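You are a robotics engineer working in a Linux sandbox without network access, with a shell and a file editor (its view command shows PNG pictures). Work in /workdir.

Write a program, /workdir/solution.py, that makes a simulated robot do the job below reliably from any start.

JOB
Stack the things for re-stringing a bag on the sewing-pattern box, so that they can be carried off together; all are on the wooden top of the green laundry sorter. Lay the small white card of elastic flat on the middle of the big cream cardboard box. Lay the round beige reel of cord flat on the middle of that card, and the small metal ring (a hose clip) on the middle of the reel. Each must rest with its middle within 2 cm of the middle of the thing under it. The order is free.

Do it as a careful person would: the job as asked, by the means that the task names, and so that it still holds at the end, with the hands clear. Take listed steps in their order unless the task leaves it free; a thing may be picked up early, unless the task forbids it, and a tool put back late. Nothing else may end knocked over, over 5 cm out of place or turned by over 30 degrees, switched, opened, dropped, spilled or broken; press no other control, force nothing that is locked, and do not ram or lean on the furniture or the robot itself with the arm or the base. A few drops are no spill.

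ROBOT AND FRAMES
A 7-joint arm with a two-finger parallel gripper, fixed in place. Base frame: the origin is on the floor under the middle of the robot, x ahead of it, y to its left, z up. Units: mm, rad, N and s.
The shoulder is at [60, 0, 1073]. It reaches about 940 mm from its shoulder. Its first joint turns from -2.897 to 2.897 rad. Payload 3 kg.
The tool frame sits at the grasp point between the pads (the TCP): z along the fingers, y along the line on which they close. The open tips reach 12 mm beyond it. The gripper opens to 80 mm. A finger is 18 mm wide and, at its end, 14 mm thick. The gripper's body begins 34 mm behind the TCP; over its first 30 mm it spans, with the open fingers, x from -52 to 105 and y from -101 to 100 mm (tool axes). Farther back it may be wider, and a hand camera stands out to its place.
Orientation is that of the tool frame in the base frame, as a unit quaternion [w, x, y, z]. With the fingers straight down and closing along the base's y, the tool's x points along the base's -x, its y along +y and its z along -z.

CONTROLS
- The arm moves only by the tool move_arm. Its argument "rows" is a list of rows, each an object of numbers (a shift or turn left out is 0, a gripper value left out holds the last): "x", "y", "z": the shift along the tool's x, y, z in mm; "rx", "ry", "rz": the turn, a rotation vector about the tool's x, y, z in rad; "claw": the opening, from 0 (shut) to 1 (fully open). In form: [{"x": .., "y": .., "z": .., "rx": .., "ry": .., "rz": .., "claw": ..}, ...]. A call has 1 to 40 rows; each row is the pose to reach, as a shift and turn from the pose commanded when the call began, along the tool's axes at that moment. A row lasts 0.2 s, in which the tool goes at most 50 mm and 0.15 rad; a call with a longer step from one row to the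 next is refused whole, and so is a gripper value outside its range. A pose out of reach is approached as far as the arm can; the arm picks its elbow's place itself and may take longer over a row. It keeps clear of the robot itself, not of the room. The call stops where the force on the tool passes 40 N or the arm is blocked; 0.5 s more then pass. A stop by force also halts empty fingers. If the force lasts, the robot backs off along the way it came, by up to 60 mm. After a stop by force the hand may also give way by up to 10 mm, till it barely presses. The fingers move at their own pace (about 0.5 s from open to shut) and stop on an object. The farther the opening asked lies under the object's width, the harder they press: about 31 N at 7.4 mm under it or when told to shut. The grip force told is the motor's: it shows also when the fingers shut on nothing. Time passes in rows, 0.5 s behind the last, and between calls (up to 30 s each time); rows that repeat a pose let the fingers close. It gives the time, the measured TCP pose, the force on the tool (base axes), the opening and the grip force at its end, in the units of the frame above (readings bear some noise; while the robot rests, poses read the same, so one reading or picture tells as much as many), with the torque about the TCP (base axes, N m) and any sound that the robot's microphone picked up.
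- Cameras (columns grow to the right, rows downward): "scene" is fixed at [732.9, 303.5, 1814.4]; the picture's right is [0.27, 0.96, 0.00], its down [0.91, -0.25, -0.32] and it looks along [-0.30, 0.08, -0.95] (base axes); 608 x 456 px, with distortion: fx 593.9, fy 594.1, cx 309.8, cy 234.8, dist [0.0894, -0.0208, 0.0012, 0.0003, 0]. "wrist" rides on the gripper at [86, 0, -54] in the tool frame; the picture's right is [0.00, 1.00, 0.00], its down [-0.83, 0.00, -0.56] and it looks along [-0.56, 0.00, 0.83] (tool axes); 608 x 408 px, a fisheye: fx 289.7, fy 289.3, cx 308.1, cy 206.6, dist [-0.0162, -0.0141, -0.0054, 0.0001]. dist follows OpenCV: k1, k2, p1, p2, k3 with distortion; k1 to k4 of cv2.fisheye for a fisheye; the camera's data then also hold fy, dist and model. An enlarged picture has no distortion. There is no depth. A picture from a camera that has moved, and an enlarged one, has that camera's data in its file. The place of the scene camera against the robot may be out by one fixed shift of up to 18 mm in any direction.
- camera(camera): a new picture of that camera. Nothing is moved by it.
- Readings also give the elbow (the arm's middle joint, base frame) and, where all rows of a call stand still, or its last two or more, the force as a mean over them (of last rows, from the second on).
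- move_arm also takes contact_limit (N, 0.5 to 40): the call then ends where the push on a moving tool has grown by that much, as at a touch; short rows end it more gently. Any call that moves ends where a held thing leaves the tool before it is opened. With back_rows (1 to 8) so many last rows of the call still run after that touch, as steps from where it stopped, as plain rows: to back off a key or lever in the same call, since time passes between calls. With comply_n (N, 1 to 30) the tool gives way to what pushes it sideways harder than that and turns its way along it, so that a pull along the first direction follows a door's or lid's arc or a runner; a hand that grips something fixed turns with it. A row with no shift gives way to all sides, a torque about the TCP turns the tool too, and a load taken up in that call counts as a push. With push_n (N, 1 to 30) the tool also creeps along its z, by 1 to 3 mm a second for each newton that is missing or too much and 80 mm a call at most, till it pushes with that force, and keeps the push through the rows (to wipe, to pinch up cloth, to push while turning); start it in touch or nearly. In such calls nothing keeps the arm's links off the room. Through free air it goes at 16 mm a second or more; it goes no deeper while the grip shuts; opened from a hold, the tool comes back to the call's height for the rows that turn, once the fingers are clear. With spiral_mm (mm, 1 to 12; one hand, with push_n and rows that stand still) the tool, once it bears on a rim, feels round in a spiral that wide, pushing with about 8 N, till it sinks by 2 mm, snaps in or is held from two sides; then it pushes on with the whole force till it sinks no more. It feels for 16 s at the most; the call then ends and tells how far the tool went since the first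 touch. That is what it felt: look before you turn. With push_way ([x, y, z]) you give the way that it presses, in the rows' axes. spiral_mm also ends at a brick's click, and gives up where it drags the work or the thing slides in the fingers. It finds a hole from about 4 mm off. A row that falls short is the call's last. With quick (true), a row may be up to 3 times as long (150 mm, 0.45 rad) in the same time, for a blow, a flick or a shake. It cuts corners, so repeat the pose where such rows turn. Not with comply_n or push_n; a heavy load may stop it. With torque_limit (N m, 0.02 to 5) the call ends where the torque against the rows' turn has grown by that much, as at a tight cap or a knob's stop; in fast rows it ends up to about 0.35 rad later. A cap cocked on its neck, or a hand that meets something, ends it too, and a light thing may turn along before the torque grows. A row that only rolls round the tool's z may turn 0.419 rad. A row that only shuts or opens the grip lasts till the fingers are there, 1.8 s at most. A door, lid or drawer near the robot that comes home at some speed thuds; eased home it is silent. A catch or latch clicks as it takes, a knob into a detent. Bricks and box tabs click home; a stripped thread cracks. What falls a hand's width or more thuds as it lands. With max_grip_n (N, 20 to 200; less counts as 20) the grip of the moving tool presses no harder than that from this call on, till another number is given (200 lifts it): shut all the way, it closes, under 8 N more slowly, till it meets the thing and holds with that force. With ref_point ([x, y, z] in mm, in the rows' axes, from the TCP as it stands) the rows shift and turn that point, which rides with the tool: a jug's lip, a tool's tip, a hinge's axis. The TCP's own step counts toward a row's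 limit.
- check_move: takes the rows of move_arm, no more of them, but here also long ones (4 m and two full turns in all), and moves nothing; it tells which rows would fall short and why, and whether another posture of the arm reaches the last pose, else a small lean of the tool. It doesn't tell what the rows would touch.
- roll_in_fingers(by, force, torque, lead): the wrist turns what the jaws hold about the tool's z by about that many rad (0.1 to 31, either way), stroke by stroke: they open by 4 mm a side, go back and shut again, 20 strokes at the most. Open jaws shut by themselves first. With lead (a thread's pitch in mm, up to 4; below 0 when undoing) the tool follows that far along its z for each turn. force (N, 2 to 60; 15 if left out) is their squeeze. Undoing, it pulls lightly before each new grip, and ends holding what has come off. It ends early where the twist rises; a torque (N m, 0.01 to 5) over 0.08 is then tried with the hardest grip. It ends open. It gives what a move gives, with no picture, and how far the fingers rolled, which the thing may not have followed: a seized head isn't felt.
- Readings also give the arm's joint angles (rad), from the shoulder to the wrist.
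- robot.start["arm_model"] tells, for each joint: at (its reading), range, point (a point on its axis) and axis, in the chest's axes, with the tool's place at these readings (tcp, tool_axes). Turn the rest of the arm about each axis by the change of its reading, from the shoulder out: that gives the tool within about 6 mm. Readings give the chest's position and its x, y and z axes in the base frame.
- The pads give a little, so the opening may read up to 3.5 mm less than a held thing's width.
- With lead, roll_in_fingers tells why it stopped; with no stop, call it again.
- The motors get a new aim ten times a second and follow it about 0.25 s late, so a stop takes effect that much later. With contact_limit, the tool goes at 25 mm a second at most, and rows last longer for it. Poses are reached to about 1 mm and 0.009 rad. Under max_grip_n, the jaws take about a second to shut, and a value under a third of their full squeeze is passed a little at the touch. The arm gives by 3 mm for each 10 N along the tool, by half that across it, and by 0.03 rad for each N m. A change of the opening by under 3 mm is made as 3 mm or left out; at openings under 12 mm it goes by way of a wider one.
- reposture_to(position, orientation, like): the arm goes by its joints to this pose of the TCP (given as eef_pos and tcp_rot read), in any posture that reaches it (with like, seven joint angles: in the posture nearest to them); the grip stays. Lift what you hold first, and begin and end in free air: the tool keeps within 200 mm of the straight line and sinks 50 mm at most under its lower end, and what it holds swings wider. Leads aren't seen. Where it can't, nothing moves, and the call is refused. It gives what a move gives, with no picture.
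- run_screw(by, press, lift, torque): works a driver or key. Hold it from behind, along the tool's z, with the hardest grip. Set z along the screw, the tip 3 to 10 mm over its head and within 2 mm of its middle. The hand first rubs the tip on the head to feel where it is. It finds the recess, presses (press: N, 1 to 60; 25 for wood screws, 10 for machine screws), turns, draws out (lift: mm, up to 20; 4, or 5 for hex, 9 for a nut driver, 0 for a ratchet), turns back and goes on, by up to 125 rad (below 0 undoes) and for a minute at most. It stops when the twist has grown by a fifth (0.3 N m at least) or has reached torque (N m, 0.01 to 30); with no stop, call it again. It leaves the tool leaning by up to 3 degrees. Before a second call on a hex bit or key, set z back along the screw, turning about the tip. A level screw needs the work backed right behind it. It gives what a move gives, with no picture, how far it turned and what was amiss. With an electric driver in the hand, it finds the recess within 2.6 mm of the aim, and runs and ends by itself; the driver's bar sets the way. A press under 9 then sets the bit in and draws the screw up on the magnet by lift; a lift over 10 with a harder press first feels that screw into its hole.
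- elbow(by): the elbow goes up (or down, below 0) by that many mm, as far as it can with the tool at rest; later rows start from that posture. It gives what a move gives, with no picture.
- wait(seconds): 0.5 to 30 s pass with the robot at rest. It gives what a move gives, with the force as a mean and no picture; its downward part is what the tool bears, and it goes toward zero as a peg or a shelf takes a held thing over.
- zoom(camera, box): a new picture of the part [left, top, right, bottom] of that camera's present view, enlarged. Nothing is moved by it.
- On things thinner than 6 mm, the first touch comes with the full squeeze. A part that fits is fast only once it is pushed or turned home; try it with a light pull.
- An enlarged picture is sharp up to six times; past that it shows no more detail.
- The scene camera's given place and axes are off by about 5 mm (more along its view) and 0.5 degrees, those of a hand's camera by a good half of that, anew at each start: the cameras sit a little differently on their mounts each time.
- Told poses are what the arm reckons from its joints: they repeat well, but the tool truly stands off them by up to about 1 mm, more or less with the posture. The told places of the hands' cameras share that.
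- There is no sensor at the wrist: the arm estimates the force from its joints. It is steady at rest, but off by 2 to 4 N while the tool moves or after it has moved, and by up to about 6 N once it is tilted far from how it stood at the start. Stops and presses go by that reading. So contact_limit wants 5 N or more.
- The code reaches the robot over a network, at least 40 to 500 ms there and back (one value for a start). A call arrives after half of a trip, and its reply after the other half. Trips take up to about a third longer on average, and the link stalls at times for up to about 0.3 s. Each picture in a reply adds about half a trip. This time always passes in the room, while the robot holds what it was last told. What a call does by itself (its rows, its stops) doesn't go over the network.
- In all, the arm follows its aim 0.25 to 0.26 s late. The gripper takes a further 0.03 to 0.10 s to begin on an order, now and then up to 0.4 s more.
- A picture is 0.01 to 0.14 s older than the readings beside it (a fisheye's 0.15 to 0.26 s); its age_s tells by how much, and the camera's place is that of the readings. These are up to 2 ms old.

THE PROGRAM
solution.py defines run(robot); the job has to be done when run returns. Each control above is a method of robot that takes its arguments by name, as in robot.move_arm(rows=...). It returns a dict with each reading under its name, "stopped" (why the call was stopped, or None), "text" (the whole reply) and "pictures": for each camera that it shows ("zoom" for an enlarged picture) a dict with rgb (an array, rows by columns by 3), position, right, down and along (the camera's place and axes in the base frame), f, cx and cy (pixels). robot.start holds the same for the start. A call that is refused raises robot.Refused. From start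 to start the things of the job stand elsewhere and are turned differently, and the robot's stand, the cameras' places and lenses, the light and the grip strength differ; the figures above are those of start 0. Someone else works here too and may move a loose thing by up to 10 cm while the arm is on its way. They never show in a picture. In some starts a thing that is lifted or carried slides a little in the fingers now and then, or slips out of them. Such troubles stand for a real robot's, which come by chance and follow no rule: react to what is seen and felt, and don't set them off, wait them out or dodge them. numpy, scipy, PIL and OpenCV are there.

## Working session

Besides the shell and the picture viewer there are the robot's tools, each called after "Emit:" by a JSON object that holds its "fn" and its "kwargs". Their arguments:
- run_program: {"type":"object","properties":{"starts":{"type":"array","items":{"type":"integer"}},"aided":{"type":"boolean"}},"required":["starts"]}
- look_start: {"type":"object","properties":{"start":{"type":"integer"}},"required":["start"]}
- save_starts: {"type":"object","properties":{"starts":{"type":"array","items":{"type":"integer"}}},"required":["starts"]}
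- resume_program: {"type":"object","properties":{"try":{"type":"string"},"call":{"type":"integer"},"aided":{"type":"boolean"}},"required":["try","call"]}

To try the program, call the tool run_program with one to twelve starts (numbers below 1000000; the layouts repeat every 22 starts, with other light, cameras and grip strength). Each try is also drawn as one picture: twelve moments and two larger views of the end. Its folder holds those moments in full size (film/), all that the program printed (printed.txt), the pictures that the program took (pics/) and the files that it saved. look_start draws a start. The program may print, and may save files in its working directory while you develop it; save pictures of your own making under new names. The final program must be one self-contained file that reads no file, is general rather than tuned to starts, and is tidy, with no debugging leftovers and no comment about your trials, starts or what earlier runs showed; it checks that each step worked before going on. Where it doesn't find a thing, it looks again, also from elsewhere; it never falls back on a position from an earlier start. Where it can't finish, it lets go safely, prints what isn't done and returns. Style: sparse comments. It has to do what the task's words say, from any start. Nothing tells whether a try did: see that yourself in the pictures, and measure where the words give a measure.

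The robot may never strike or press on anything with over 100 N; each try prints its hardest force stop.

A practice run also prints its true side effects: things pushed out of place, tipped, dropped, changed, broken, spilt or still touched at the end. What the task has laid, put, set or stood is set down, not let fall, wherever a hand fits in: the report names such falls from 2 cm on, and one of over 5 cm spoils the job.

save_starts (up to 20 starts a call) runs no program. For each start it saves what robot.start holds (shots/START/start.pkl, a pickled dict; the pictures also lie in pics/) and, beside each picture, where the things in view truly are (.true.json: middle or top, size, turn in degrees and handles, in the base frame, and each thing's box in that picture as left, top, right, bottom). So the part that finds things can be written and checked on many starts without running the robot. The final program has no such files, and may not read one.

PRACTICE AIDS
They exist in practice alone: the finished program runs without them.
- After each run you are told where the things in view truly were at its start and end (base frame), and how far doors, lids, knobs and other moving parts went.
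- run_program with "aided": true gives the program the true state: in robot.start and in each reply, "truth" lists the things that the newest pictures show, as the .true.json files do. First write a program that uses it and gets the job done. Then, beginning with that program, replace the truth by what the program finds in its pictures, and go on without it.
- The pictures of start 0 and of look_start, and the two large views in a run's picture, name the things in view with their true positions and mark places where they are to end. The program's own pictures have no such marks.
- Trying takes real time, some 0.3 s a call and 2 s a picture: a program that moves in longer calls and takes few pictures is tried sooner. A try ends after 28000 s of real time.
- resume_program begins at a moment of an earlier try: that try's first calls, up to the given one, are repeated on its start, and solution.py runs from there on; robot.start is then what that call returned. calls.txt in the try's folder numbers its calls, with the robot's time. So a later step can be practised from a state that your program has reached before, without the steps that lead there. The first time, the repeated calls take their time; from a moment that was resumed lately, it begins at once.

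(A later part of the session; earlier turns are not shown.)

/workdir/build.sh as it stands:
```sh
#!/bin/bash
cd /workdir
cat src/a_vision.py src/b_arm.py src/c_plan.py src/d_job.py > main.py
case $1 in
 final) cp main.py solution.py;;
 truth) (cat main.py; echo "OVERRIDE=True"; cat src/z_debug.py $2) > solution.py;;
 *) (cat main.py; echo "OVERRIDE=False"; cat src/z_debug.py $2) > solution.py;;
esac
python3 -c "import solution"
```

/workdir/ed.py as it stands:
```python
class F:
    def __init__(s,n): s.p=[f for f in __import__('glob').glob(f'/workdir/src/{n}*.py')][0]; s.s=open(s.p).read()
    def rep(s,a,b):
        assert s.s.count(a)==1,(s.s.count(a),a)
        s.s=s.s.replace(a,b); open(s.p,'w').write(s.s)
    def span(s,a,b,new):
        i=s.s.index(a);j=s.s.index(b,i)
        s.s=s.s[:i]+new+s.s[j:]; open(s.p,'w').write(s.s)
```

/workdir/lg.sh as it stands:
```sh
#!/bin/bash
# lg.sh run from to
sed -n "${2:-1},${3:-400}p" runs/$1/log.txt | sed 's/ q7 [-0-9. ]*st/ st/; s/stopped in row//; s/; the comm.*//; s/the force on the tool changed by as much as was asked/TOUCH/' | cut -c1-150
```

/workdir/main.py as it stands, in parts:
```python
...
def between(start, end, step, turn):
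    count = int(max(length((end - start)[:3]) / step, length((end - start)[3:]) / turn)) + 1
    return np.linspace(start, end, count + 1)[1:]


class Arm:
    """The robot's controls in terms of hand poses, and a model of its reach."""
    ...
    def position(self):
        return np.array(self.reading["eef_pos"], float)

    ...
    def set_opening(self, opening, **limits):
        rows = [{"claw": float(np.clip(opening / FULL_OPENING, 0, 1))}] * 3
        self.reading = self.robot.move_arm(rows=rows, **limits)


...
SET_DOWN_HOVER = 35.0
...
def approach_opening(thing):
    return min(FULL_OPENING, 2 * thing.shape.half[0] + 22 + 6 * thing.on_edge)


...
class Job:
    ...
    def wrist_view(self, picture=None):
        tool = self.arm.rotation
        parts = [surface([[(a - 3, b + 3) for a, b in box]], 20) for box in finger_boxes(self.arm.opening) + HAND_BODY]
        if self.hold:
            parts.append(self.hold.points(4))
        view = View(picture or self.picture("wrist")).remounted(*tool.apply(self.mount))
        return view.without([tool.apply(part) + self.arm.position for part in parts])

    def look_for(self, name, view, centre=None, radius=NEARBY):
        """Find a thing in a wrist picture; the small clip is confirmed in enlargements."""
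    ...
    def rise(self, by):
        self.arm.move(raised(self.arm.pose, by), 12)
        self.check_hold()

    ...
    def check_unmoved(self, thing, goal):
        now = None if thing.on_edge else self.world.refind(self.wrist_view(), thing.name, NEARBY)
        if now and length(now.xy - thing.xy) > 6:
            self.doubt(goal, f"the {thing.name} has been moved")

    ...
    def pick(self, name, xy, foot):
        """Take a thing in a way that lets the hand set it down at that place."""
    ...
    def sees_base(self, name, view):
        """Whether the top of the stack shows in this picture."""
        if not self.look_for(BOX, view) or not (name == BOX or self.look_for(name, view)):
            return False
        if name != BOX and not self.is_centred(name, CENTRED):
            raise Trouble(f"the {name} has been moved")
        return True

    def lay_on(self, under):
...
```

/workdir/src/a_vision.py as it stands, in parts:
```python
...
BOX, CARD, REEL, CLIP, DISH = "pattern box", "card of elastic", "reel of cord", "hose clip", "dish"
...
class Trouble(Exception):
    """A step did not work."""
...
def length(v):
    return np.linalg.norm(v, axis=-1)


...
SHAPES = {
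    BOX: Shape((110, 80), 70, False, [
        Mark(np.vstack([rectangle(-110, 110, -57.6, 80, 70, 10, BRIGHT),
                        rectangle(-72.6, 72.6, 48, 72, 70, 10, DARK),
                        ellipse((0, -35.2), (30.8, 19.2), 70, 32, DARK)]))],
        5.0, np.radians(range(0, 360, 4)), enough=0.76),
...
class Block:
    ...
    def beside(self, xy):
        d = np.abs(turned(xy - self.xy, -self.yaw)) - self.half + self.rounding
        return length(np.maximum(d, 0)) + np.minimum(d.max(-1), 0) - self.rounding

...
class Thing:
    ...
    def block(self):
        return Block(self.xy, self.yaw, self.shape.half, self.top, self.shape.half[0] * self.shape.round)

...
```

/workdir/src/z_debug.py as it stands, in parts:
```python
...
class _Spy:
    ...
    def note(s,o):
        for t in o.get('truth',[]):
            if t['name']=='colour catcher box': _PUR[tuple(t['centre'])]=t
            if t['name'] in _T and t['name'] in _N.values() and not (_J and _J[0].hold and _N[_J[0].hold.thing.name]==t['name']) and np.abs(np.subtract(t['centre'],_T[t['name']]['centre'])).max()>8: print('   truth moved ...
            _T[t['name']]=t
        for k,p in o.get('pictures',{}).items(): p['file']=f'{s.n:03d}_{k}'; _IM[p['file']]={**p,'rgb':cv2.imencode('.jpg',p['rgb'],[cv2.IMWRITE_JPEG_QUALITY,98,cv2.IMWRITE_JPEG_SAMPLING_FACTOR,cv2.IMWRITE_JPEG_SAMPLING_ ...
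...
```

```bash
cd /workdir && grep -n -B14 -A6 "met something" runs/013_start8/log.txt | sed 's/ q7 [-0-9. ]*st/ st/' | cut -c1-170; echo ------; ./lg.sh 013_start25 18 100
```

```text
47- 30 t55.5 mv7 [ 330.8  588.5 1071.9   65.3   -0. ] F [-0.8, 0.1, -0.1] op 75.5 0.0 st 597.0  
48-   see 031_wrist patt [508.2 438.4] foot 868 score 0.22 ERR [ 0.2 -1.6] dz 0 dyaw 1
49-   see 031_wrist reel [334.  587.7] foot 868 score 0.38 ERR [-0.  -2.3] dz 0 dyaw 0
50-   top 44.8 582 cartons [1022.   249.3][ 93.8 213.4] dist 519 true 536 stickout 5
51-   see 031_wrist reel [333.9 587.8] foot 868 score 0.38 ERR [-0.1 -2.2] dz 0 dyaw 0
52- 32 t58.2 mv3 [ 331.   588.4 1071.9   65.6   -0. ] F [-1.2, -0.9, 0.2] op 80.0 0.1 st 597.0  
53- 33 t59.8 mv4 [333.5 587.6 957.   84.6  -5.1] F [-1.0, -1.2, -0.9] op 80.0 0.2 st 586.0  
54-   see 034_wrist patt NOT FOUND
55-   see 034_wrist reel [333.8 589.2] foot 868 score 0.39 ERR [-0.2 -0.8] dz 0 dyaw 0
56-   truth moved cord reel [334.0, 590.0, 878.0] [411.0, 603.0, 878.0] -44.0 0
57- 35 t63.4 mv11 [334.  589.4 908.3  85.   -5.1] F [0.3, -1.1, 0.6] op 80.0 0.0 st 582.0  
58-   see 036_wrist reel NOT FOUND
59- 37 t65.4 mv10 [334.2 589.3 900.7  85.   -5.1] F [-1.4, -1.0, 0.2] op 80.0 0.1 st 581.0 stopped in row 5: the force on the tool changed by as much as was asked; the co
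60- 38 t66.6 mv8 [334.3 589.4 900.4  84.9  -5. ] F [-1.4, -1.4, 0.6] op 80.0 0.1 st 581.0 stopped in row 3: the force on the tool changed by as much as was asked; the com
61:Trying again: the hand met something on its way down.
62- 39 t68.2 mv5 [334.  588.5 940.   85.   -5. ] F [-1.2, -1.3, -0.3] op 80.0 0.0 st 584.0  
63- 40 t70.4 mv8 [ 508.1  437.8 1072.8   44.2    0.4] F [0.4, -0.6, 0.4] op 80.0 0.0 st 575.0  
64-   see 041_wrist patt [506.3 437.9] foot 868 score 0.21 ERR [-1.7 -2.1] dz 0 dyaw 0
65-   see 041_wrist card [507.1 439.8] foot 938 score 0.23 ERR [-0.9 -1.2] dz 0 dyaw -0
66-   top 44.8 582 cartons [1066.1  221.2][ 93.1 264.1] dist 297 true 305 stickout 5
67- 42 t76.1 mv7 [ 333.7  589.3 1072.8   65.1   -0.4] F [-0.9, -0.7, -1.1] op 80.0 0.1 st 600.0  
------
   see 008_wrist card [574.5 300.8] foot 868 score 0.21 ERR [-1.5 -0.2] dz 0 dyaw 1
 9 t17.0 mv3 [ 576.7  302.8 1074.4   30.5    0. ] F [-1.6, -0.9, 0.1] op 75.0 0.1 st 552.0  
 10 t20.5 mv12 [574.3 301.4 958.  -44.2  10.1] F [-1.8, -0.2, 1.1] op 75.0 0.0 st 508.0  
   see 011_wrist card [573.3 301.4] foot 868 score 0.21 ERR [-2.7  0.4] dz 0 dyaw 1
   truth moved elastic card [576.0, 301.0, 873.0] [617.0, 235.0, 873.0] 46.0 0
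 12 t24.5 mv13 [573.4 301.9 898.7 -44.2  10.1] F [-0.2, -1.1, -1.0] op 75.0 0.0 st 501.0  
   see 013_wrist card NOT FOUND
 14 t26.9 mv7 [573.1 300.8 882.3 -44.2   9.5] F [-2.3, -0.2, 0.6] op 75.0 0.1 st 500.0  
 15 t29.7 mv3 [573.  300.8 882.4 -44.2   9.5] F [-2.3, -0.3, 0.6] op 0.0 14.9 st 500.0  
Trying again: the card of elastic is not in the fingers.
 16 t31.3 mv5 [572.9 301.1 923.2 -44.2   9.5] F [-0.9, -0.8, 0.8] op 0.0 15.1 st 503.0  
 17 t34.4 mv12 [ 572.8  301.3 1072.5   30.4    0.2] F [-0.6, -1.0, 0.0] op 0.0 14.5 st 546.0  
   see 018_wrist card [616.6 234.4] foot 868 score 0.21 ERR [-0.4 -0.6] dz 0 dyaw 0
   top 45.8 533 cartons [954.2 239.5][106.2 171.2] dist 142 true 165 stickout -12
   see 018_wrist card [616.6 234.4] foot 868 score 0.21 ERR [-0.4 -0.6] dz 0 dyaw 0
 19 t37.1 mv3 [ 572.7  301.4 1072.3   30.3    0.2] F [-0.6, -1.0, 0.0] op 74.8 0.0 st 546.0  
 20 t40.5 mv12 [616.4 234.6 958.8 -43.9  10. ] F [-0.8, -1.3, 0.4] op 74.8 0.0 st 511.0  
   see 021_wrist card [614.5 235.1] foot 868 score 0.21 ERR [-2.5  0.1] dz 0 dyaw 0
 22 t44.5 mv13 [615.  235.3 899.  -43.8  10. ] F [-0.5, -0.8, -0.3] op 74.8 0.0 st 504.0  
   see 023_wrist card [615.4 233.8] foot 868 score 0.21 ERR [-1.6 -1.2] dz 0 dyaw -0
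 24 t46.8 mv7 [614.6 234.6 882.4 -43.9  10. ] F [-0.3, 0.3, 0.5] op 74.8 0.1 st 503.0  
 25 t48.6 mv3 [614.5 234.6 882.4 -43.9  10. ] F [0.0, 0.3, 0.4] op 52.4 18.3 st 503.0  
 26 t50.1 mv4 [614.3 235.  907.  -43.8  10. ] F [-0.2, -1.0, -0.4] op 36.6 0.2 st 504.0  4: the held thing left the tool
Trying again: the card of elastic is not in the fingers.
 27 t51.7 mv5 [613.9 234.2 946.9 -43.8  10. ] F [-0.3, 0.0, 0.0] op 0.0 6.9 st 507.0  
 28 t54.5 mv11 [ 614.8  235.9 1073.3   23.     0.1] F [-1.4, 0.7, -0.7] op 0.0 6.9 st 554.0  
   see 029_wrist card [614.3 232.4] foot 868 score 0.21 ERR [-1.7 -0.6] dz 0 dyaw 0
   top 45.6 533 cartons [909.1 217.1][122.6 148.6] dist 47 true 89 stickout -9
   see 029_wrist card [614.3 232.4] foot 868 score 0.21 ERR [-1.7 -0.6] dz 0 dyaw 0
 30 t57.2 mv3 [ 614.7  235.9 1073.3   23.     0.1] F [-1.5, 0.7, -0.7] op 74.7 0.1 st 554.0  
 31 t60.5 mv11 [614.  232.1 957.8 -43.6  10.3] F [-0.8, -0.1, 0.7] op 74.7 0.1 st 507.0  
   see 032_wrist card [613.  233.4] foot 868 score 0.21 ERR [-3.   0.4] dz 0 dyaw 1
 33 t64.4 mv13 [613.2 233.6 898.7 -43.2   9.7] F [-0.9, -1.0, 0.2] op 74.7 0.1 st 501.0  
   see 034_wrist card [613.7 232.8] foot 868 score 0.20 ERR [-2.3 -0.2] dz 0 dyaw 0
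 35 t66.8 mv7 [612.4 233.3 883.1 -43.2   9.7] F [0.3, -1.4, -0.4] op 74.7 0.0 st 500.0  
 36 t68.6 mv3 [612.4 233.3 883.3 -43.2   9.8] F [0.3, -1.3, -0.3] op 52.3 18.4 st 500.0  
 37 t70.0 mv4 [612.7 233.2 908.  -43.2   9.8] F [-0.6, -1.3, -0.8] op 52.3 18.0 st 501.0  
 38 t71.5 mv4 [612.  233.6 988.6 -43.2   9.7] F [-0.6, -0.6, 0.0] op 52.3 18.4 st 512.0  
 39 t75.1 mv15 [507.2 638.7 986.2   5.4  10.3] F [-0.6, -0.7, 0.2] op 52.3 17.9 st 677.0  
   held true-model [2.5 0. ] -0.9 tilt 0
   see 040_wrist patt [507.9 637.7] foot 868 score 0.18 ERR [-0.1 -1.3] dz 0 dyaw 0
 41 t76.6 mv2 [508.1 637.9 969.3   5.9   9.6] F [-1.0, -1.3, 0.3] op 52.3 18.0 st 676.0  
 42 t80.1 mv16 [507.4 638.  954.9   5.9  10.1] F [-0.6, -1.1, 1.0] op 52.3 17.9 st 673.0  15: TOUCH
 43 t81.7 mv7 [507.9 637.6 954.8   5.4  10. ] F [0.1, -1.1, 1.5] op 52.3 18.6 st 673.0  5: TOUCH
   held true-model [2.8 0.1] -1.5 tilt 0
   see 044_wrist patt [507.6 638. ] foot 868 score 0.11 ERR [-1.4 -1. ] dz 0 dyaw 0
 45 t83.5 mv3 [507.9 637.6 953.7   5.5   9.8] F [-0.4, -1.5, -0.3] op 75.3 0.0 st 674.0  
 46 t85.0 mv4 [508.1 637.6 989.    5.4   9.3] F [-1.4, -0.3, 0.4] op 75.3 0.1 st 680.0  
 47 t87.4 mv9 [ 481.5  607.3 1073.2   54.9    0. ] F [-0.6, -0.7, 1.1] op 75.3 0.1 st 683.0  
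   see 048_wrist patt [507.7 637.4] foot 868 score 0.21 ERR [-1.3 -1.6] dz 0 dyaw 0
   see 048_wrist card [510.5 638.3] foot 938 score 0.25 ERR [-0.5  0.3] dz 0 dyaw 1
   top 45.6 533 cartons [954.5 239.8][104.9 171.7] dist 422 true 443 stickout -13
 49 t92.5 mv6 [ 332.9  492.  1072.5   61.     0.4] F [-0.9, -0.7, 0.7] op 75.3 0.0 st 516.0  
   see 050_wrist patt NOT FOUND
   see 050_wrist dish [271.3 742.1] foot 868 score 0.43 ERR [-3.7 -0.9] dz 0 dyaw 0
   see 050_wrist reel [333.6 493. ] foot 868 score 0.38 ERR [-0.4 -1. ] dz 0 dyaw 0
   top 45.6 534 cartons [955.1 240.3][105.9 171.7] dist 448 true 469 stickout -14
   see 050_wrist reel [333.6 493. ] foot 868 score 0.38 ERR [-0.4 -1. ] dz 0 dyaw 0
 51 t95.3 mv3 [ 333.2  492.2 1072.3   61.     0.4] F [-1.0, -0.8, 0.5] op 80.0 0.0 st 516.0  
 52 t97.1 mv4 [333.5 493.2 958.4  65.3   9.6] F [-1.3, -0.6, 0.8] op 80.0 0.0 st 449.0  
   see 053_wrist patt NOT FOUND
   see 053_wrist reel [335.1 492.3] foot 868 score 0.39 ERR [ 1.1 -1.7] dz 0 dyaw 0
 54 t100.7 mv11 [334.9 492.2 908.4  65.8  10.1] F [-0.8, -1.3, 0.4] op 80.0 0.0 st 442.0  
   see 055_wrist reel [334.9 493.2] foot 868 score 0.34 ERR [ 0.9 -0.8] dz 0 dyaw 0
 56 t103.6 mv10 [335.  492.3 883.3  65.4  10. ] F [-0.8, -1.3, 0.6] op 80.0 0.1 st 441.0  
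 57 t105.0 mv3 [335.  492.3 883.   65.4  10. ] F [-0.9, -1.0, 0.8] op 61.8 23.9 st 441.0  
 58 t106.4 mv4 [334.9 492.3 907.6  65.4  10. ] F [-0.3, -0.4, -0.5] op 61.8 23.4 st 442.0  
 59 t108.0 mv5 [335.1 492.8 998.2  65.4  10. ] F [-1.0, -1.0, -0.3] op 61.8 23.8 st 456.0  
 60 t110.5 mv9 [510.2 637.6 997.8  65.4  10.2] F [-1.3, -2.0, -0.4] op 61.5 22.9 st 668.0  
   held true-model [ 1.6 -0.1] 0.2 tilt 0
   see 061_wrist patt [509.8 637.5] foot 868 score 0.20 ERR [ 0.8 -1.5] dz 0 dyaw 1
   see 061_wrist card [511.4 637.1] foot 938 score 0.21 ERR [ 0.4 -0.9] dz 0 dyaw 1
 62 t113.7 mv2 [511.6 637.3 979.7  65.4  10.2] F [-2.5, -0.3, 0.3] op 61.5 23.3 st 665.0  
 63 t117.5 mv17 [511.8 637.2 963.   65.4   9.9] F [-1.1, -1.6, 1.5] op 61.5 23.1 st 664.0  16: TOUCH
   held true-model [1.7 0.6] 0.0 tilt 0
   see 064_wrist patt [509.2 639.3] foot 868 score 0.16 ERR [0.2 0.3] dz 0 dyaw 0
   see 064_wrist card NOT FOUND
 65 t121.3 mv3 [511.7 637.1 962.5  65.4   9.9] F [-0.8, -1.7, 0.0] op 80.0 0.1 st 664.0  
 66 t122.8 mv4 [511.7 637.2 997.8  65.3   9.5] F [0.1, -1.5, 0.8] op 80.0 0.0 st 670.0  
 67 t124.2 mv4 [ 483.4  608.  1072.9   54.8    0.3] F [-1.4, -0.2, 0.2] op 80.0 0.0 st 684.0  
   see 068_wrist patt [508.  637.1] foot 868 score 0.21 ERR [-1.  -1.9] dz 0 dyaw 0
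   see 068_wrist reel [512.2 638.4] foot 948 score 0.28 ERR [ 0.2 -0.6] dz 0 dyaw 0
   top 45.6 534 cartons [934.6 219.9][ 78.1 170.3] dist 419 true 442 stickout -7
```

```bash
cd /workdir && ./lg.sh 013_start25 101 160; echo -----; ./lg.sh 013_start10 12 130 | grep -v "top 4\|dish"
```

```text
 69 t127.6 mv8 [ 678.   419.7 1072.3   35.1   -0.2] F [-1.2, -1.3, -0.1] op 80.0 0.0 st 691.0  
   see 070_wrist patt [504.8 636.5] foot 868 score 0.21 ERR [-4.2 -2.5] dz 0 dyaw 1
   top 45.6 533 cartons [1057.4  153.9][ 98.3 306.6] dist 153 true 172 stickout -1
   see 071_zoom hose [760.6 487.5] foot 868 score 0.37 ERR [-1.4  1.5] dz 0 dyaw 2
 72 t129.8 mv2 [ 683.1  409.6 1073.    33.2    0.4] F [-1.1, 0.0, 0.4] op 80.0 0.2 st 688.0  
   see 073_wrist patt [504.3 637.1] foot 868 score 0.21 ERR [-4.7 -1.9] dz 0 dyaw 0
   top 45.6 533 cartons [1081.4  126.5][ 99.5 341. ] dist 143 true 161 stickout -2
 74 t132.1 mv3 [ 683.1  409.6 1073.    33.2    0.4] F [-1.1, -0.1, 0.3] op 48.0 0.1 st 688.0  
 75 t134.8 mv10 [760.8 487.1 958.3  55.4  24.6] F [-1.7, -1.0, 0.3] op 48.0 0.0 st 693.0  
   see 077_zoom hose [762.8 485.9] foot 868 score 0.36 ERR [ 0.8 -0.1] dz 0 dyaw 2
 78 t138.5 mv13 [762.6 485.4 899.9  55.8  25.1] F [-2.6, -1.0, 0.6] op 48.0 0.1 st 692.0  
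   see 079_wrist hose [762.9 485.3] foot 868 score 0.21 ERR [ 0.9 -0.7] dz 0 dyaw 10
 80 t140.7 mv7 [763.3 486.6 883.5  55.5  25.2] F [-1.3, 0.0, -0.1] op 48.0 0.1 st 694.0  
 81 t142.1 mv3 [763.2 486.6 883.5  55.5  25.2] F [-1.4, 0.0, -0.1] op 25.3 24.1 st 694.0  
 82 t143.6 mv4 [762.6 486.8 908.3  55.5  25.1] F [-0.8, -1.0, 0.1] op 25.3 23.9 st 693.0  
 83 t145.6 mv7 [ 762.9  486.9 1019.1   55.5   25.1] F [-1.0, -0.9, -1.6] op 25.3 23.2 st 700.0  
 84 t148.4 mv11 [ 509.4  639.1 1019.3   55.5   25.2] F [-1.4, -1.0, 0.8] op 25.3 24.0 st 621.0  
   held true-model [0.5 0.3] 0.2 tilt 1
   see 085_wrist patt [509.6 636.5] foot 868 score 0.20 ERR [ 0.6 -2.5] dz 0 dyaw 1
   see 085_wrist reel [512.4 637.9] foot 948 score 0.31 ERR [ 0.4 -1.1] dz 0 dyaw 0
 86 t150.4 mv3 [513.5 638.7 999.9  55.5  25.2] F [-1.0, -1.2, -0.4] op 25.3 23.5 st 620.0  
 87 t154.0 mv16 [512.6 638.9 983.3  55.5  25.3] F [-0.2, -0.6, 3.1] op 25.3 24.2 st 618.0  15: TOUCH
   held true-model [-0.3 -0. ] 0.2 tilt 1
   see 088_wrist patt [509.6 636.7] foot 868 score 0.20 ERR [ 0.6 -2.3] dz 0 dyaw 1
   see 088_wrist reel [511.5 635.9] foot 948 score 0.03 ERR [-0.5 -3.1] dz 0 dyaw 0
 89 t156.1 mv3 [512.6 638.8 983.3  55.5  25.3] F [-0.3, -0.3, 2.1] op 48.3 0.0 st 618.0  
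 90 t157.5 mv4 [ 512.1  638.4 1017.8   55.5   25.2] F [-0.6, -0.8, -0.7] op 48.3 0.0 st 622.0  
 91 t159.1 mv5 [ 484.1  606.4 1073.4   54.7   -0.1] F [-0.9, -0.8, 0.8] op 48.3 0.1 st 685.0  
   see 092_wrist patt [508.2 637.4] foot 868 score 0.21 ERR [-0.8 -1.6] dz 0 dyaw 0
   see 092_wrist reel [518.1 634.7] foot 948 score 0.27 ERR [ 0.1 -0.3] dz 0 dyaw 0
   see 093_zoom hose [517.  635.1] foot 968 score 0.35 ERR [-0.   0.1] dz 0 dyaw 4
   top 45.6 533 cartons [1031.5  189.4][ 98.3 269.5] dist 422 true 441 stickout 4
Done: the card, the reel and the hose clip are stacked on the box.
-----
 7 t16.4 mv10 [ 623.3  477.8 1072.    40.7   -0.4] F [0.4, -1.2, -4.2] op 80.0 0.1 st 684.0  
   see 008_wrist patt NOT FOUND
   see 008_wrist card [658.3 506.5] foot 868 score 0.21 ERR [ 1.3 -0.5] dz 0 dyaw -0
   see 008_wrist card [658.3 506.5] foot 868 score 0.21 ERR [ 1.3 -0.5] dz 0 dyaw -0
 9 t19.2 mv3 [ 579.8  429.5 1073.1   39.5    0.3] F [1.9, -1.2, -3.1] op 80.0 0.1 st 621.0  
   see 010_wrist patt [341.4 567.9] foot 868 score 0.22 ERR [-0.6 -0.1] dz 0 dyaw -1
   see 010_wrist card [658.5 506.3] foot 868 score 0.20 ERR [ 1.5 -0.7] dz 0 dyaw -0
 11 t22.4 mv3 [ 580.1  429.5 1072.9   39.5    0.1] F [1.7, -1.1, -2.4] op 75.0 0.2 st 621.0  
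 12 t26.7 mv15 [654.5 502.5 957.9 134.7  -4.8] F [-1.5, -2.6, -2.7] op 75.0 0.1 st 695.0  
   see 013_wrist card [656.7 508.7] foot 868 score 0.21 ERR [-0.3  1.7] dz 0 dyaw -0
 14 t29.1 mv2 [652.1 504.5 956.8 134.6  -5.3] F [0.2, -2.8, -1.3] op 75.0 0.0 st 695.0  
 15 t32.5 mv13 [652.4 504.2 898.6 134.6  -4.8] F [1.7, -1.1, -1.0] op 75.0 0.1 st 690.0  
   see 016_wrist card [657.  508.7] foot 868 score 0.23 ERR [0.  1.7] dz 0 dyaw -1
 17 t35.5 mv7 [652.2 504.5 882.3 134.6  -5.3] F [0.6, -2.3, -2.6] op 75.0 0.0 st 689.0  
 18 t38.1 mv3 [652.2 504.3 882.1 134.6  -5.3] F [0.6, -2.3, -2.4] op 52.4 16.5 st 689.0  
 19 t39.8 mv4 [652.3 504.3 906.8 134.6  -5.3] F [1.1, -0.8, -3.0] op 52.1 15.8 st 690.0  
 20 t41.2 mv4 [652.7 504.1 984.2 134.6  -5.1] F [1.6, -0.6, -3.3] op 35.5 0.1 st 699.0  3: the held thing left the tool
Trying again: the card of elastic is not in the fingers.
 21 t43.1 mv5 [ 653.2  504.1 1023.9  134.8   -4.8] F [2.6, -0.9, -4.1] op 0.0 21.8 st 707.0  
 22 t44.7 mv3 [ 616.6  468.8 1072.9  134.7   -5. ] F [1.3, 0.6, -1.1] op 0.0 21.7 st 671.0  
 23 t48.5 mv15 [ 587.8  442.5 1073.    40.2   -0.2] F [1.9, -0.4, -2.0] op 0.0 22.4 st 636.0  
 24 t50.0 mv3 [ 623.5  477.  1072.5   40.2   -0.1] F [1.8, -1.0, -3.4] op 0.0 22.0 st 682.0  
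   see 025_wrist patt NOT FOUND
   see 025_wrist card [653.8 503.3] foot 868 score 0.20 ERR [ 0.8 -0.7] dz 0 dyaw -1
   see 025_wrist card [653.8 503.2] foot 868 score 0.21 ERR [ 0.8 -0.8] dz 0 dyaw -1
 26 t53.1 mv3 [ 575.2  425.6 1073.5   39.8   -0. ] F [0.7, -2.0, -2.5] op 0.0 22.0 st 616.0  
   see 027_wrist patt [341.6 568.3] foot 868 score 0.22 ERR [-0.4  0.3] dz 0 dyaw -0
   see 027_wrist card [654.3 503.2] foot 868 score 0.19 ERR [ 1.3 -0.8] dz 0 dyaw -0
 28 t56.9 mv3 [ 575.3  425.6 1073.5   39.8   -0. ] F [0.8, -2.0, -2.5] op 75.0 0.0 st 616.0  
 29 t61.2 mv15 [655.  503.2 957.8 134.8  -5.3] F [0.1, -1.3, -3.3] op 75.0 0.0 st 696.0  
   see 030_wrist card [652.6 505.5] foot 868 score 0.21 ERR [-0.4  1.5] dz 0 dyaw -1
 31 t63.6 mv2 [652.9 505.5 956.5 134.7  -5.3] F [0.3, -1.1, -3.2] op 75.0 0.0 st 696.0  
 32 t67.2 mv13 [651.9 505.2 898.1 134.3  -5. ] F [0.7, -1.2, -2.2] op 75.0 0.0 st 690.0  
   see 033_wrist card [652.9 505.1] foot 868 score 0.22 ERR [-0.1  1.1] dz 0 dyaw -1
 34 t70.1 mv7 [652.4 505.9 882.6 134.3  -5. ] F [0.0, -1.6, -1.1] op 75.0 0.1 st 690.0  
 35 t72.7 mv3 [652.6 506.2 882.7 134.7  -5. ] F [0.6, -0.9, -1.8] op 52.6 16.4 st 690.0  
 36 t74.3 mv4 [652.8 506.1 907.8 134.7  -5. ] F [0.9, -1.9, -4.8] op 52.6 16.3 st 692.0  
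 37 t76.7 mv5 [652.6 505.4 987.1 134.7  -4.9] F [0.5, -1.6, -3.0] op 22.6 0.0 st 700.0  5: the held thing left the tool
Trying again: the card of elastic is not in the fingers.
 38 t78.6 mv5 [ 652.1  505.4 1027.6  134.7   -4.9] F [1.0, -1.9, -2.6] op 0.0 22.4 st 708.0  
 39 t80.1 mv3 [ 617.   470.5 1073.2  134.7   -5. ] F [0.4, -0.9, -3.5] op 0.0 21.6 st 672.0  
 40 t83.9 mv15 [ 587.9  443.6 1073.2   40.2    0. ] F [0.6, -2.1, -2.4] op 0.0 21.5 st 636.0  
 41 t85.5 mv3 [ 623.5  478.  1071.5   40.6   -0.4] F [1.6, -1.7, -1.7] op 0.0 21.9 st 684.0  
   see 042_wrist patt NOT FOUND
   see 042_wrist card [655.6 503.5] foot 868 score 0.21 ERR [ 0.6 -0.5] dz 0 dyaw -1
   see 042_wrist card [655.7 503.6] foot 868 score 0.21 ERR [ 0.7 -0.4] dz 0 dyaw -1
 43 t88.5 mv3 [ 576.8  425.8 1073.5   39.3    0.1] F [1.1, -0.8, -1.6] op 0.0 21.9 st 617.0  
   see 044_wrist patt [341.7 568.1] foot 868 score 0.22 ERR [-0.3  0.1] dz 0 dyaw -0
   see 044_wrist card [656.9 503.4] foot 868 score 0.19 ERR [ 1.9 -0.6] dz 0 dyaw -0
 45 t92.4 mv3 [ 576.9  426.  1073.1   39.4   -0. ] F [-0.2, -0.6, -1.8] op 75.0 0.0 st 618.0  
 46 t96.7 mv15 [657.4 503.2 958.  134.7  -4.8] F [0.8, -1.1, -1.3] op 75.0 0.1 st 698.0  
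   see 047_wrist card [655.  505.6] foot 868 score 0.21 ERR [-0.   1.6] dz 0 dyaw -1
 48 t99.0 mv2 [655.4 506.  956.8 134.7  -5. ] F [0.4, -4.8, -2.3] op 75.0 0.1 st 698.0  
 49 t102.5 mv13 [655.  505.4 898.5 134.   -5.2] F [0.3, -1.6, -1.4] op 75.0 0.0 st 692.0  
   see 050_wrist card [654.7 505.6] foot 868 score 0.22 ERR [-0.3  1.6] dz 0 dyaw -1
 51 t105.6 mv7 [654.6 505.6 882.5 134.5  -5.1] F [0.8, -1.1, -3.3] op 75.0 0.1 st 692.0  
 52 t107.8 mv3 [654.6 505.6 882.4 134.5  -5.1] F [1.0, -1.0, -3.3] op 52.4 16.7 st 692.0  
 53 t109.5 mv4 [654.4 505.5 907.3 134.6  -4.8] F [-0.1, -3.4, -1.9] op 52.4 16.6 st 692.0  
 54 t111.5 mv5 [654.4 505.9 987.1 134.6  -4.8] F [2.0, -1.6, -2.9] op 52.4 17.2 st 702.0  
 55 t114.8 mv12 [342.1 569.7 986.5 134.4  -5.3] F [2.1, -2.2, -2.4] op 52.4 16.4 st 568.0  
   held true-model [-1.6  0.5] -0.1 tilt 1
   see 056_wrist patt [341.7 569.5] foot 868 score 0.21 ERR [-0.3  1.5] dz 0 dyaw -1
 57 t116.9 mv2 [341.8 569.1 968.5 134.3  -4.9] F [1.6, -1.7, -3.2] op 52.4 16.5 st 563.0  
 58 t120.6 mv16 [341.3 569.5 952.2 134.3  -4.9] F [0.6, -1.6, -1.3] op 52.4 16.9 st 560.0  14: TOUCH
   held true-model [-2.  -0.2] 0.2 tilt 0
   see 059_wrist patt [342.3 569.3] foot 868 score 0.19 ERR [0.3 1.3] dz 0 dyaw -0
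 60 t123.1 mv3 [341.3 569.6 952.2 134.3  -4.9] F [0.6, -1.2, -2.2] op 75.4 0.0 st 561.0  
 61 t124.8 mv4 [341.4 569.8 986.9 134.3  -5. ] F [-0.2, -2.2, -3.3] op 75.4 0.0 st 567.0  
 62 t128.0 mv12 [ 341.7  569.9 1073.9   63.8   -0.3] F [1.4, -1.0, -2.6] op 75.4 0.0 st 587.0  
   see 063_wrist patt [341.9 568.2] foot 868 score 0.19 ERR [-0.1  0.2] dz 0 dyaw -1
   see 063_wrist card [343.5 568.5] foot 938 score 0.20 ERR [0.5 0.5] dz 0 dyaw 0
 64 t134.0 mv7 [ 163.6  669.8 1071.9   81.2   -0.2] F [1.5, -2.2, -2.8] op 75.4 0.1 st 626.0  
   see 065_wrist patt [341.3 567. ] foot 868 score 0.21 ERR [-0.7 -1. ] dz 0 dyaw -1
   see 065_wrist reel [162.3 669. ] foot 868 score 0.37 ERR [0.3 1. ] dz 0 dyaw 0
   see 065_wrist reel [162.5 669. ] foot 868 score 0.37 ERR [0.5 1. ] dz 0 dyaw 0
 66 t137.6 mv3 [ 163.7  669.7 1071.8   81.2   -0.2] F [1.4, -2.2, -2.9] op 80.0 0.0 st 625.0  
 67 t139.6 mv4 [162.8 668.9 956.7  94.6  -0.2] F [0.0, -0.9, -1.3] op 80.0 0.2 st 596.0  
   see 068_wrist patt NOT FOUND
   see 068_wrist reel [162.6 669.4] foot 868 score 0.39 ERR [0.6 1.4] dz 0 dyaw 0
 69 t144.0 mv11 [162.1 669.2 907.6  94.8  -0. ] F [0.8, -0.9, -1.3] op 80.0 0.1 st 590.0  
   see 070_wrist reel [161.8 669.6] foot 868 score 0.39 ERR [-0.2  1.6] dz 0 dyaw 0
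 71 t147.6 mv10 [163.3 669.5 881.9  94.7   0.3] F [0.0, -2.9, -1.7] op 80.0 0.0 st 588.0  
 72 t149.3 mv3 [163.3 669.4 881.9  94.7   0.3] F [-0.3, -2.9, -1.8] op 63.2 28.2 st 588.0  
 73 t151.1 mv4 [162.3 669.6 906.7  94.6   0.1] F [0.3, -2.6, -2.7] op 63.2 28.1 st 590.0  
 74 t153.0 mv5 [162.6 669.  996.9  94.6   0.1] F [0.8, -1.4, -3.4] op 63.2 28.0 st 603.0  
 75 t155.5 mv8 [342.5 567.1 996.2  94.2   0.2] F [1.4, -1.8, -1.3] op 63.2 27.6 st 560.0  
   held true-model [-1.1 -0.4] 0.7 tilt 0
   see 076_wrist patt [342.1 568.8] foot 868 score 0.20 ERR [0.1 0.8] dz 0 dyaw -1
   see 076_wrist card [344.5 567.4] foot 938 score 0.17 ERR [ 1.5 -0.6] dz 0 dyaw 0
 77 t159.0 mv2 [344.2 567.5 978.6  94.2   0.6] F [1.0, -0.7, -3.3] op 63.2 28.2 st 556.0  
 78 t162.7 mv17 [344.9 567.2 961.4  94.3   0.5] F [1.1, -0.7, -2.9] op 63.2 28.1 st 553.0  14: TOUCH
   held true-model [-1.2 -0. ] 0.5 tilt 0
   see 079_wrist patt [342.2 569.1] foot 868 score 0.21 ERR [0.2 1.1] dz 0 dyaw -0
   see 079_wrist card [415.8 579.5] foot 938 score 0.05 ERR [72.8 11.5] dz 0 dyaw -82
Trying again: the card of elastic has been moved.
 80 t166.9 mv3 [344.4 567.2 981.5  94.3   0.2] F [1.6, -1.1, -3.8] op 63.2 28.1 st 558.0  
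 81 t169.7 mv9 [167.4 691.8 981.5  94.6   0.4] F [1.5, -1.5, -1.8] op 63.2 27.5 st 621.0  
 82 t171.4 mv4 [168.8 692.3 917.   94.1   0.5] F [1.4, -0.1, -1.8] op 63.2 27.8 st 613.0  
 83 t172.8 mv2 [168.1 692.1 898.   94.1   0.2] F [-0.3, -1.9, -2.8] op 63.2 28.0 st 613.0  
 84 t176.3 mv16 [167.9 692.4 881.5  94.1   0.2] F [1.7, -1.4, -1.0] op 63.2 27.8 st 612.0  13: TOUCH
 85 t178.0 mv3 [167.9 692.4 881.5  94.1   0.2] F [1.4, -1.3, -1.2] op 80.0 0.0 st 612.0  
 86 t179.7 mv4 [167.7 692.  916.3  94.1   0.2] F [0.7, -1.7, -1.9] op 80.0 0.0 st 614.0  
 87 t181.6 mv5 [167.4 692.1 956.7  94.8   0.2] F [0.9, -1.0, -4.3] op 80.0 0.0 st 618.0  
 88 t184.1 mv8 [ 341.2  568.1 1072.9   63.3    0.3] F [-0.1, -0.5, -3.2] op 80.0 0.1 st 583.0  
   see 089_wrist patt [340.9 567.2] foot 868 score 0.11 ERR [-1.1 -0.8] dz 0 dyaw -0
   see 089_wrist card [343.1 568.7] foot 938 score 0.22 ERR [0.1 0.7] dz 0 dyaw 1
 90 t190.0 mv7 [ 167.5  692.6 1072.7   81.1   -0.1] F [2.8, -2.4, -2.5] op 80.0 0.1 st 647.0  
   see 091_wrist patt [341.3 566.7] foot 868 score 0.21 ERR [-0.7 -1.3] dz 0 dyaw -1
```

```bash
cd /workdir && python3 - <<'E'
from ed import F
f=F('d_')
f.rep('''        self.overviews = []
        self.hold = None
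''','''        self.overviews = []
        self.doubted = []
        self.hold = None
''')
f.rep('''                self.doubt(grasp, f"the {name} does not show where it was")
''','''                self.doubt(self.things[name])
''')
f.span('    def check_unmoved(','    def pick(','''    def check_unmoved(self, thing):
        if not thing.on_edge:
            now = self.look_for(thing.name, self.wrist_view(), radius=20)
            if not now or length(now.xy - thing.xy) > 6:
                self.doubt(thing)

    def doubt(self, thing):
        """Break off to look again from above, unless that has already shown the thing in this place."""
        self.things[thing.name] = thing
        if not any(length(thing.xy - xy) < 6 for xy in self.doubted):
            self.doubted.append(thing.xy)
            raise Trouble(f"the {thing.name} does not show where it was")

''')
f.rep("self.check_unmoved(thing, grasp)","self.check_unmoved(thing)")
f.rep("self.check_unmoved(thing, start)","self.check_unmoved(thing)")
f.rep('''        self.arm.set_opening(approach_opening(thing))
        self.rise(SET_DOWN_HOVER)
''','''        self.arm.set_opening(self.arm.opening + 6)
        self.rise(3)  # so that the opening tips do not drag what lies under them
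        self.arm.set_opening(approach_opening(thing))
        self.rise(SET_DOWN_HOVER)
''')
f.span('    def sees_base(','    def lay_on(','''    def sees_base(self, name, view):
        """Whether the top of the stack shows in this picture, in its place on the box."""
        if not self.look_for(BOX, view):
            return False
        expected = self.things[name]
        if name == BOX or (self.look_for(name, view, radius=30) and length(self.things[name].xy - expected.xy) < 8):
            return True
        self.things[name] = expected
        return False

''')
f.rep("if not self.sees_base(under, self.wrist_view()) or length(self.things[under].xy - target.xy) < 8:","if not self.look_for(BOX, self.wrist_view()) or length(self.things[under].xy - target.xy) < 8:")
E
cat src/x_drop.py; cat src/x_wall.py; grep -h "the comm" runs/013_start8/log.txt | head -2; sed -n 1,5p runs/013_start8/calls.txt
```

```text
def _tr(n):
    t=_T[_N[n]]; return t['centre'],t['yaw'],t['tilt']
def _run(robot):
    j=Job(robot); j.survey(); j.calibrate(); a=j.arm
    rng=np.random.default_rng(int(abs(robot.start['pictures']['scene']['position'][0])*10))
    for name in (CARD,REEL,CLIP):
      for k in range(4):
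        try:
            j.locate(name); t=j.things[name]; box=j.things[BOX]
            if t.foot>900: break
            j.pick(name,box.xy,box.top)
            pose,_=j.planner.set_down(j.hold,box.xy,box.top+{CARD:0,REEL:10,CLIP:30}[name],a.pose[3]); pose=raised(pose,35)
            back=a.pose; back[2]=pose[2]; j.travel(back)
            path=np.linspace(back,pose,200); d=box.block.beside(path[:,:2]); want=rng.uniform(27,SHAPES[name].half[0]+32)
            i=np.abs(d-want).argmin(); P=between(back,path[i],30,.12); Q=between(path[i],pose,30,.12)
            rows=a.rows(np.vstack([P,Q]))
            rows[min(len(P)+1,len(rows)-1)]['claw']=1.0
            a.reading=robot.move_arm(rows=rows); j.hold=None
            robot.wait(seconds=2)
            j.travel(j.planner.overlook(path[i,:2])); j.picture('wrist'); n=robot.n
            c,y,tilt=_tr(name)
            print(name[:4],'pic',n,'aim',round(want),'->',c,'tilt',tilt,'beside',box.block.beside(np.array(c[:2])).round(),'depth',j.world.worktop.depth(np.array(c[:2])).round())
            j.things[name]=Thing(name,np.array(c[:2]),868.)
            if 10<tilt<170 or c[2]<860: break
        except Trouble as e:
            print(e); j.let_go()

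def _run(robot):
    j=Job(robot); a=j.arm
    a.set_opening(20)
    h=np.pi/4
    for lean in (0,.5):
      for r in (780,800,810,820,860,880,890,900,910):
        p=np.array([60+r*np.cos(h),r*np.sin(h),885,h,lean])
        s=a.stretch(p[None])[0]
        if 685<s<735: print('reach',lean,r,round(s),robot.check_move(rows=a.rows(p[None]))['text'][:100])
    for z in (1060,):
        a.move(np.array([*(740*unit(h)),1120,h,1.2]))
        a.move(np.array([*(815*unit(h)),z,h,1.2]))
        a.move(np.array([*(885*unit(h)),z,h,1.2]),2,contact_limit=6)
        print('tip at',a.position[:2]@unit(h)+12*np.sin(1.2)+9*np.cos(1.2),a.reading['ft_force'])
        print(a.reading['stopped'][:140]);print(a.reading['stopped'][140:])
        a.move(np.array([*(740*unit(h)),1120,h,1.2]))
    a.move(np.array([380,380,1050,h,0]))
    for lean in (0,.52,-.52,-.78):
        hh=h if lean>=0 else h+np.pi
        a.move(np.array([370,400,1020,hh,lean]))
        a.move(np.array([370,400,895,hh,lean]))
        a.move(np.array([370,400,868+tip_depth(lean)-6,hh,lean]),1,contact_limit=6)
        print('lean',lean,'tip z',a.position[2]-tip_depth(lean),a.reading['ft_force'],a.reading['moment'])
        a.move(np.array([370,400,1020,hh,lean]))
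 24 t43.3 mv16 [505.7 442.4 951.8 -45.1   5.3] F [-0.9, -0.5, 0.8] op 52.4 16.9 q7 1.546 1.66 st 547.0 stopped in row 15: the force on the tool changed by as much as was asked; the commanded po 
 37 t65.4 mv10 [334.2 589.3 900.7  85.   -5.1] F [-1.4, -1.0, 0.2] op 80.0 0.1 q7 -0.309 -0.32 st 581.0 stopped in row 5: the force on the tool changed by as much as was asked; the commanded pos 
1 5.5 s zoom
2 5.7 s zoom
3 8.9 s move_arm
4 9.0 s camera
5 10.9 s move_arm
```

```bash
cd /workdir && cat > src/x_slip.py <<'E'

_follow=Arm.follow; _DONE={}; _RNG=[]
def _slipping(s,poses,**k):
    j=_J[0]
    if not _RNG: _RNG.append(np.random.default_rng(int(abs(s.robot.start['pictures']['scene']['position'][0])*10)))
    rng=_RNG[0]
    if j.hold and length(poses[-1,:2]-s.position[:2])>100 and _DONE.get(j.hold.thing.name,0)<1 and j.things[BOX].block.beside(poses[-1,:2])<0:
        name=j.hold.thing.name; _DONE[name]=_DONE.get(name,0)+1
        start,end=s.pose,poses[-1]
        path=np.linspace(start,end,200); d=j.things[BOX].block.beside(path[:,:2])
        want=rng.uniform(25,SHAPES[name].half[0]+32) if rng.random()<.6 else rng.uniform(-60,20)
        i=np.abs(d-want).argmin(); P=between(start,path[i],30,.12); Q=between(path[i],end,30,.12)
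        rows=s.rows(np.vstack([P,Q[:3]]))
        rows[min(len(P)+1,len(rows)-1)]['claw']=1.0
        s.reading=s.robot.move_arm(rows=rows); s.set_opening(0)
        s.robot.wait(seconds=1)
        print('INJECT',name[:4],'aim',round(want),'call',s.robot.n)
        return 'slip'
    return _follow(s,poses,**k)
Arm.follow=_slipping
E
sed -i "s/print('   truth moved',t\['name'\],_T\[t\['name'\]\]\['centre'\],t\['centre'\],t\['yaw'\],t\['tilt'\])/print('moved',s.n,t['name'][-9:],t['centre'],t['yaw'],'tilt',t['tilt'])/" src/z_debug.py && ./build.sh dev src/x_slip.py
```

```text
(no output)
```

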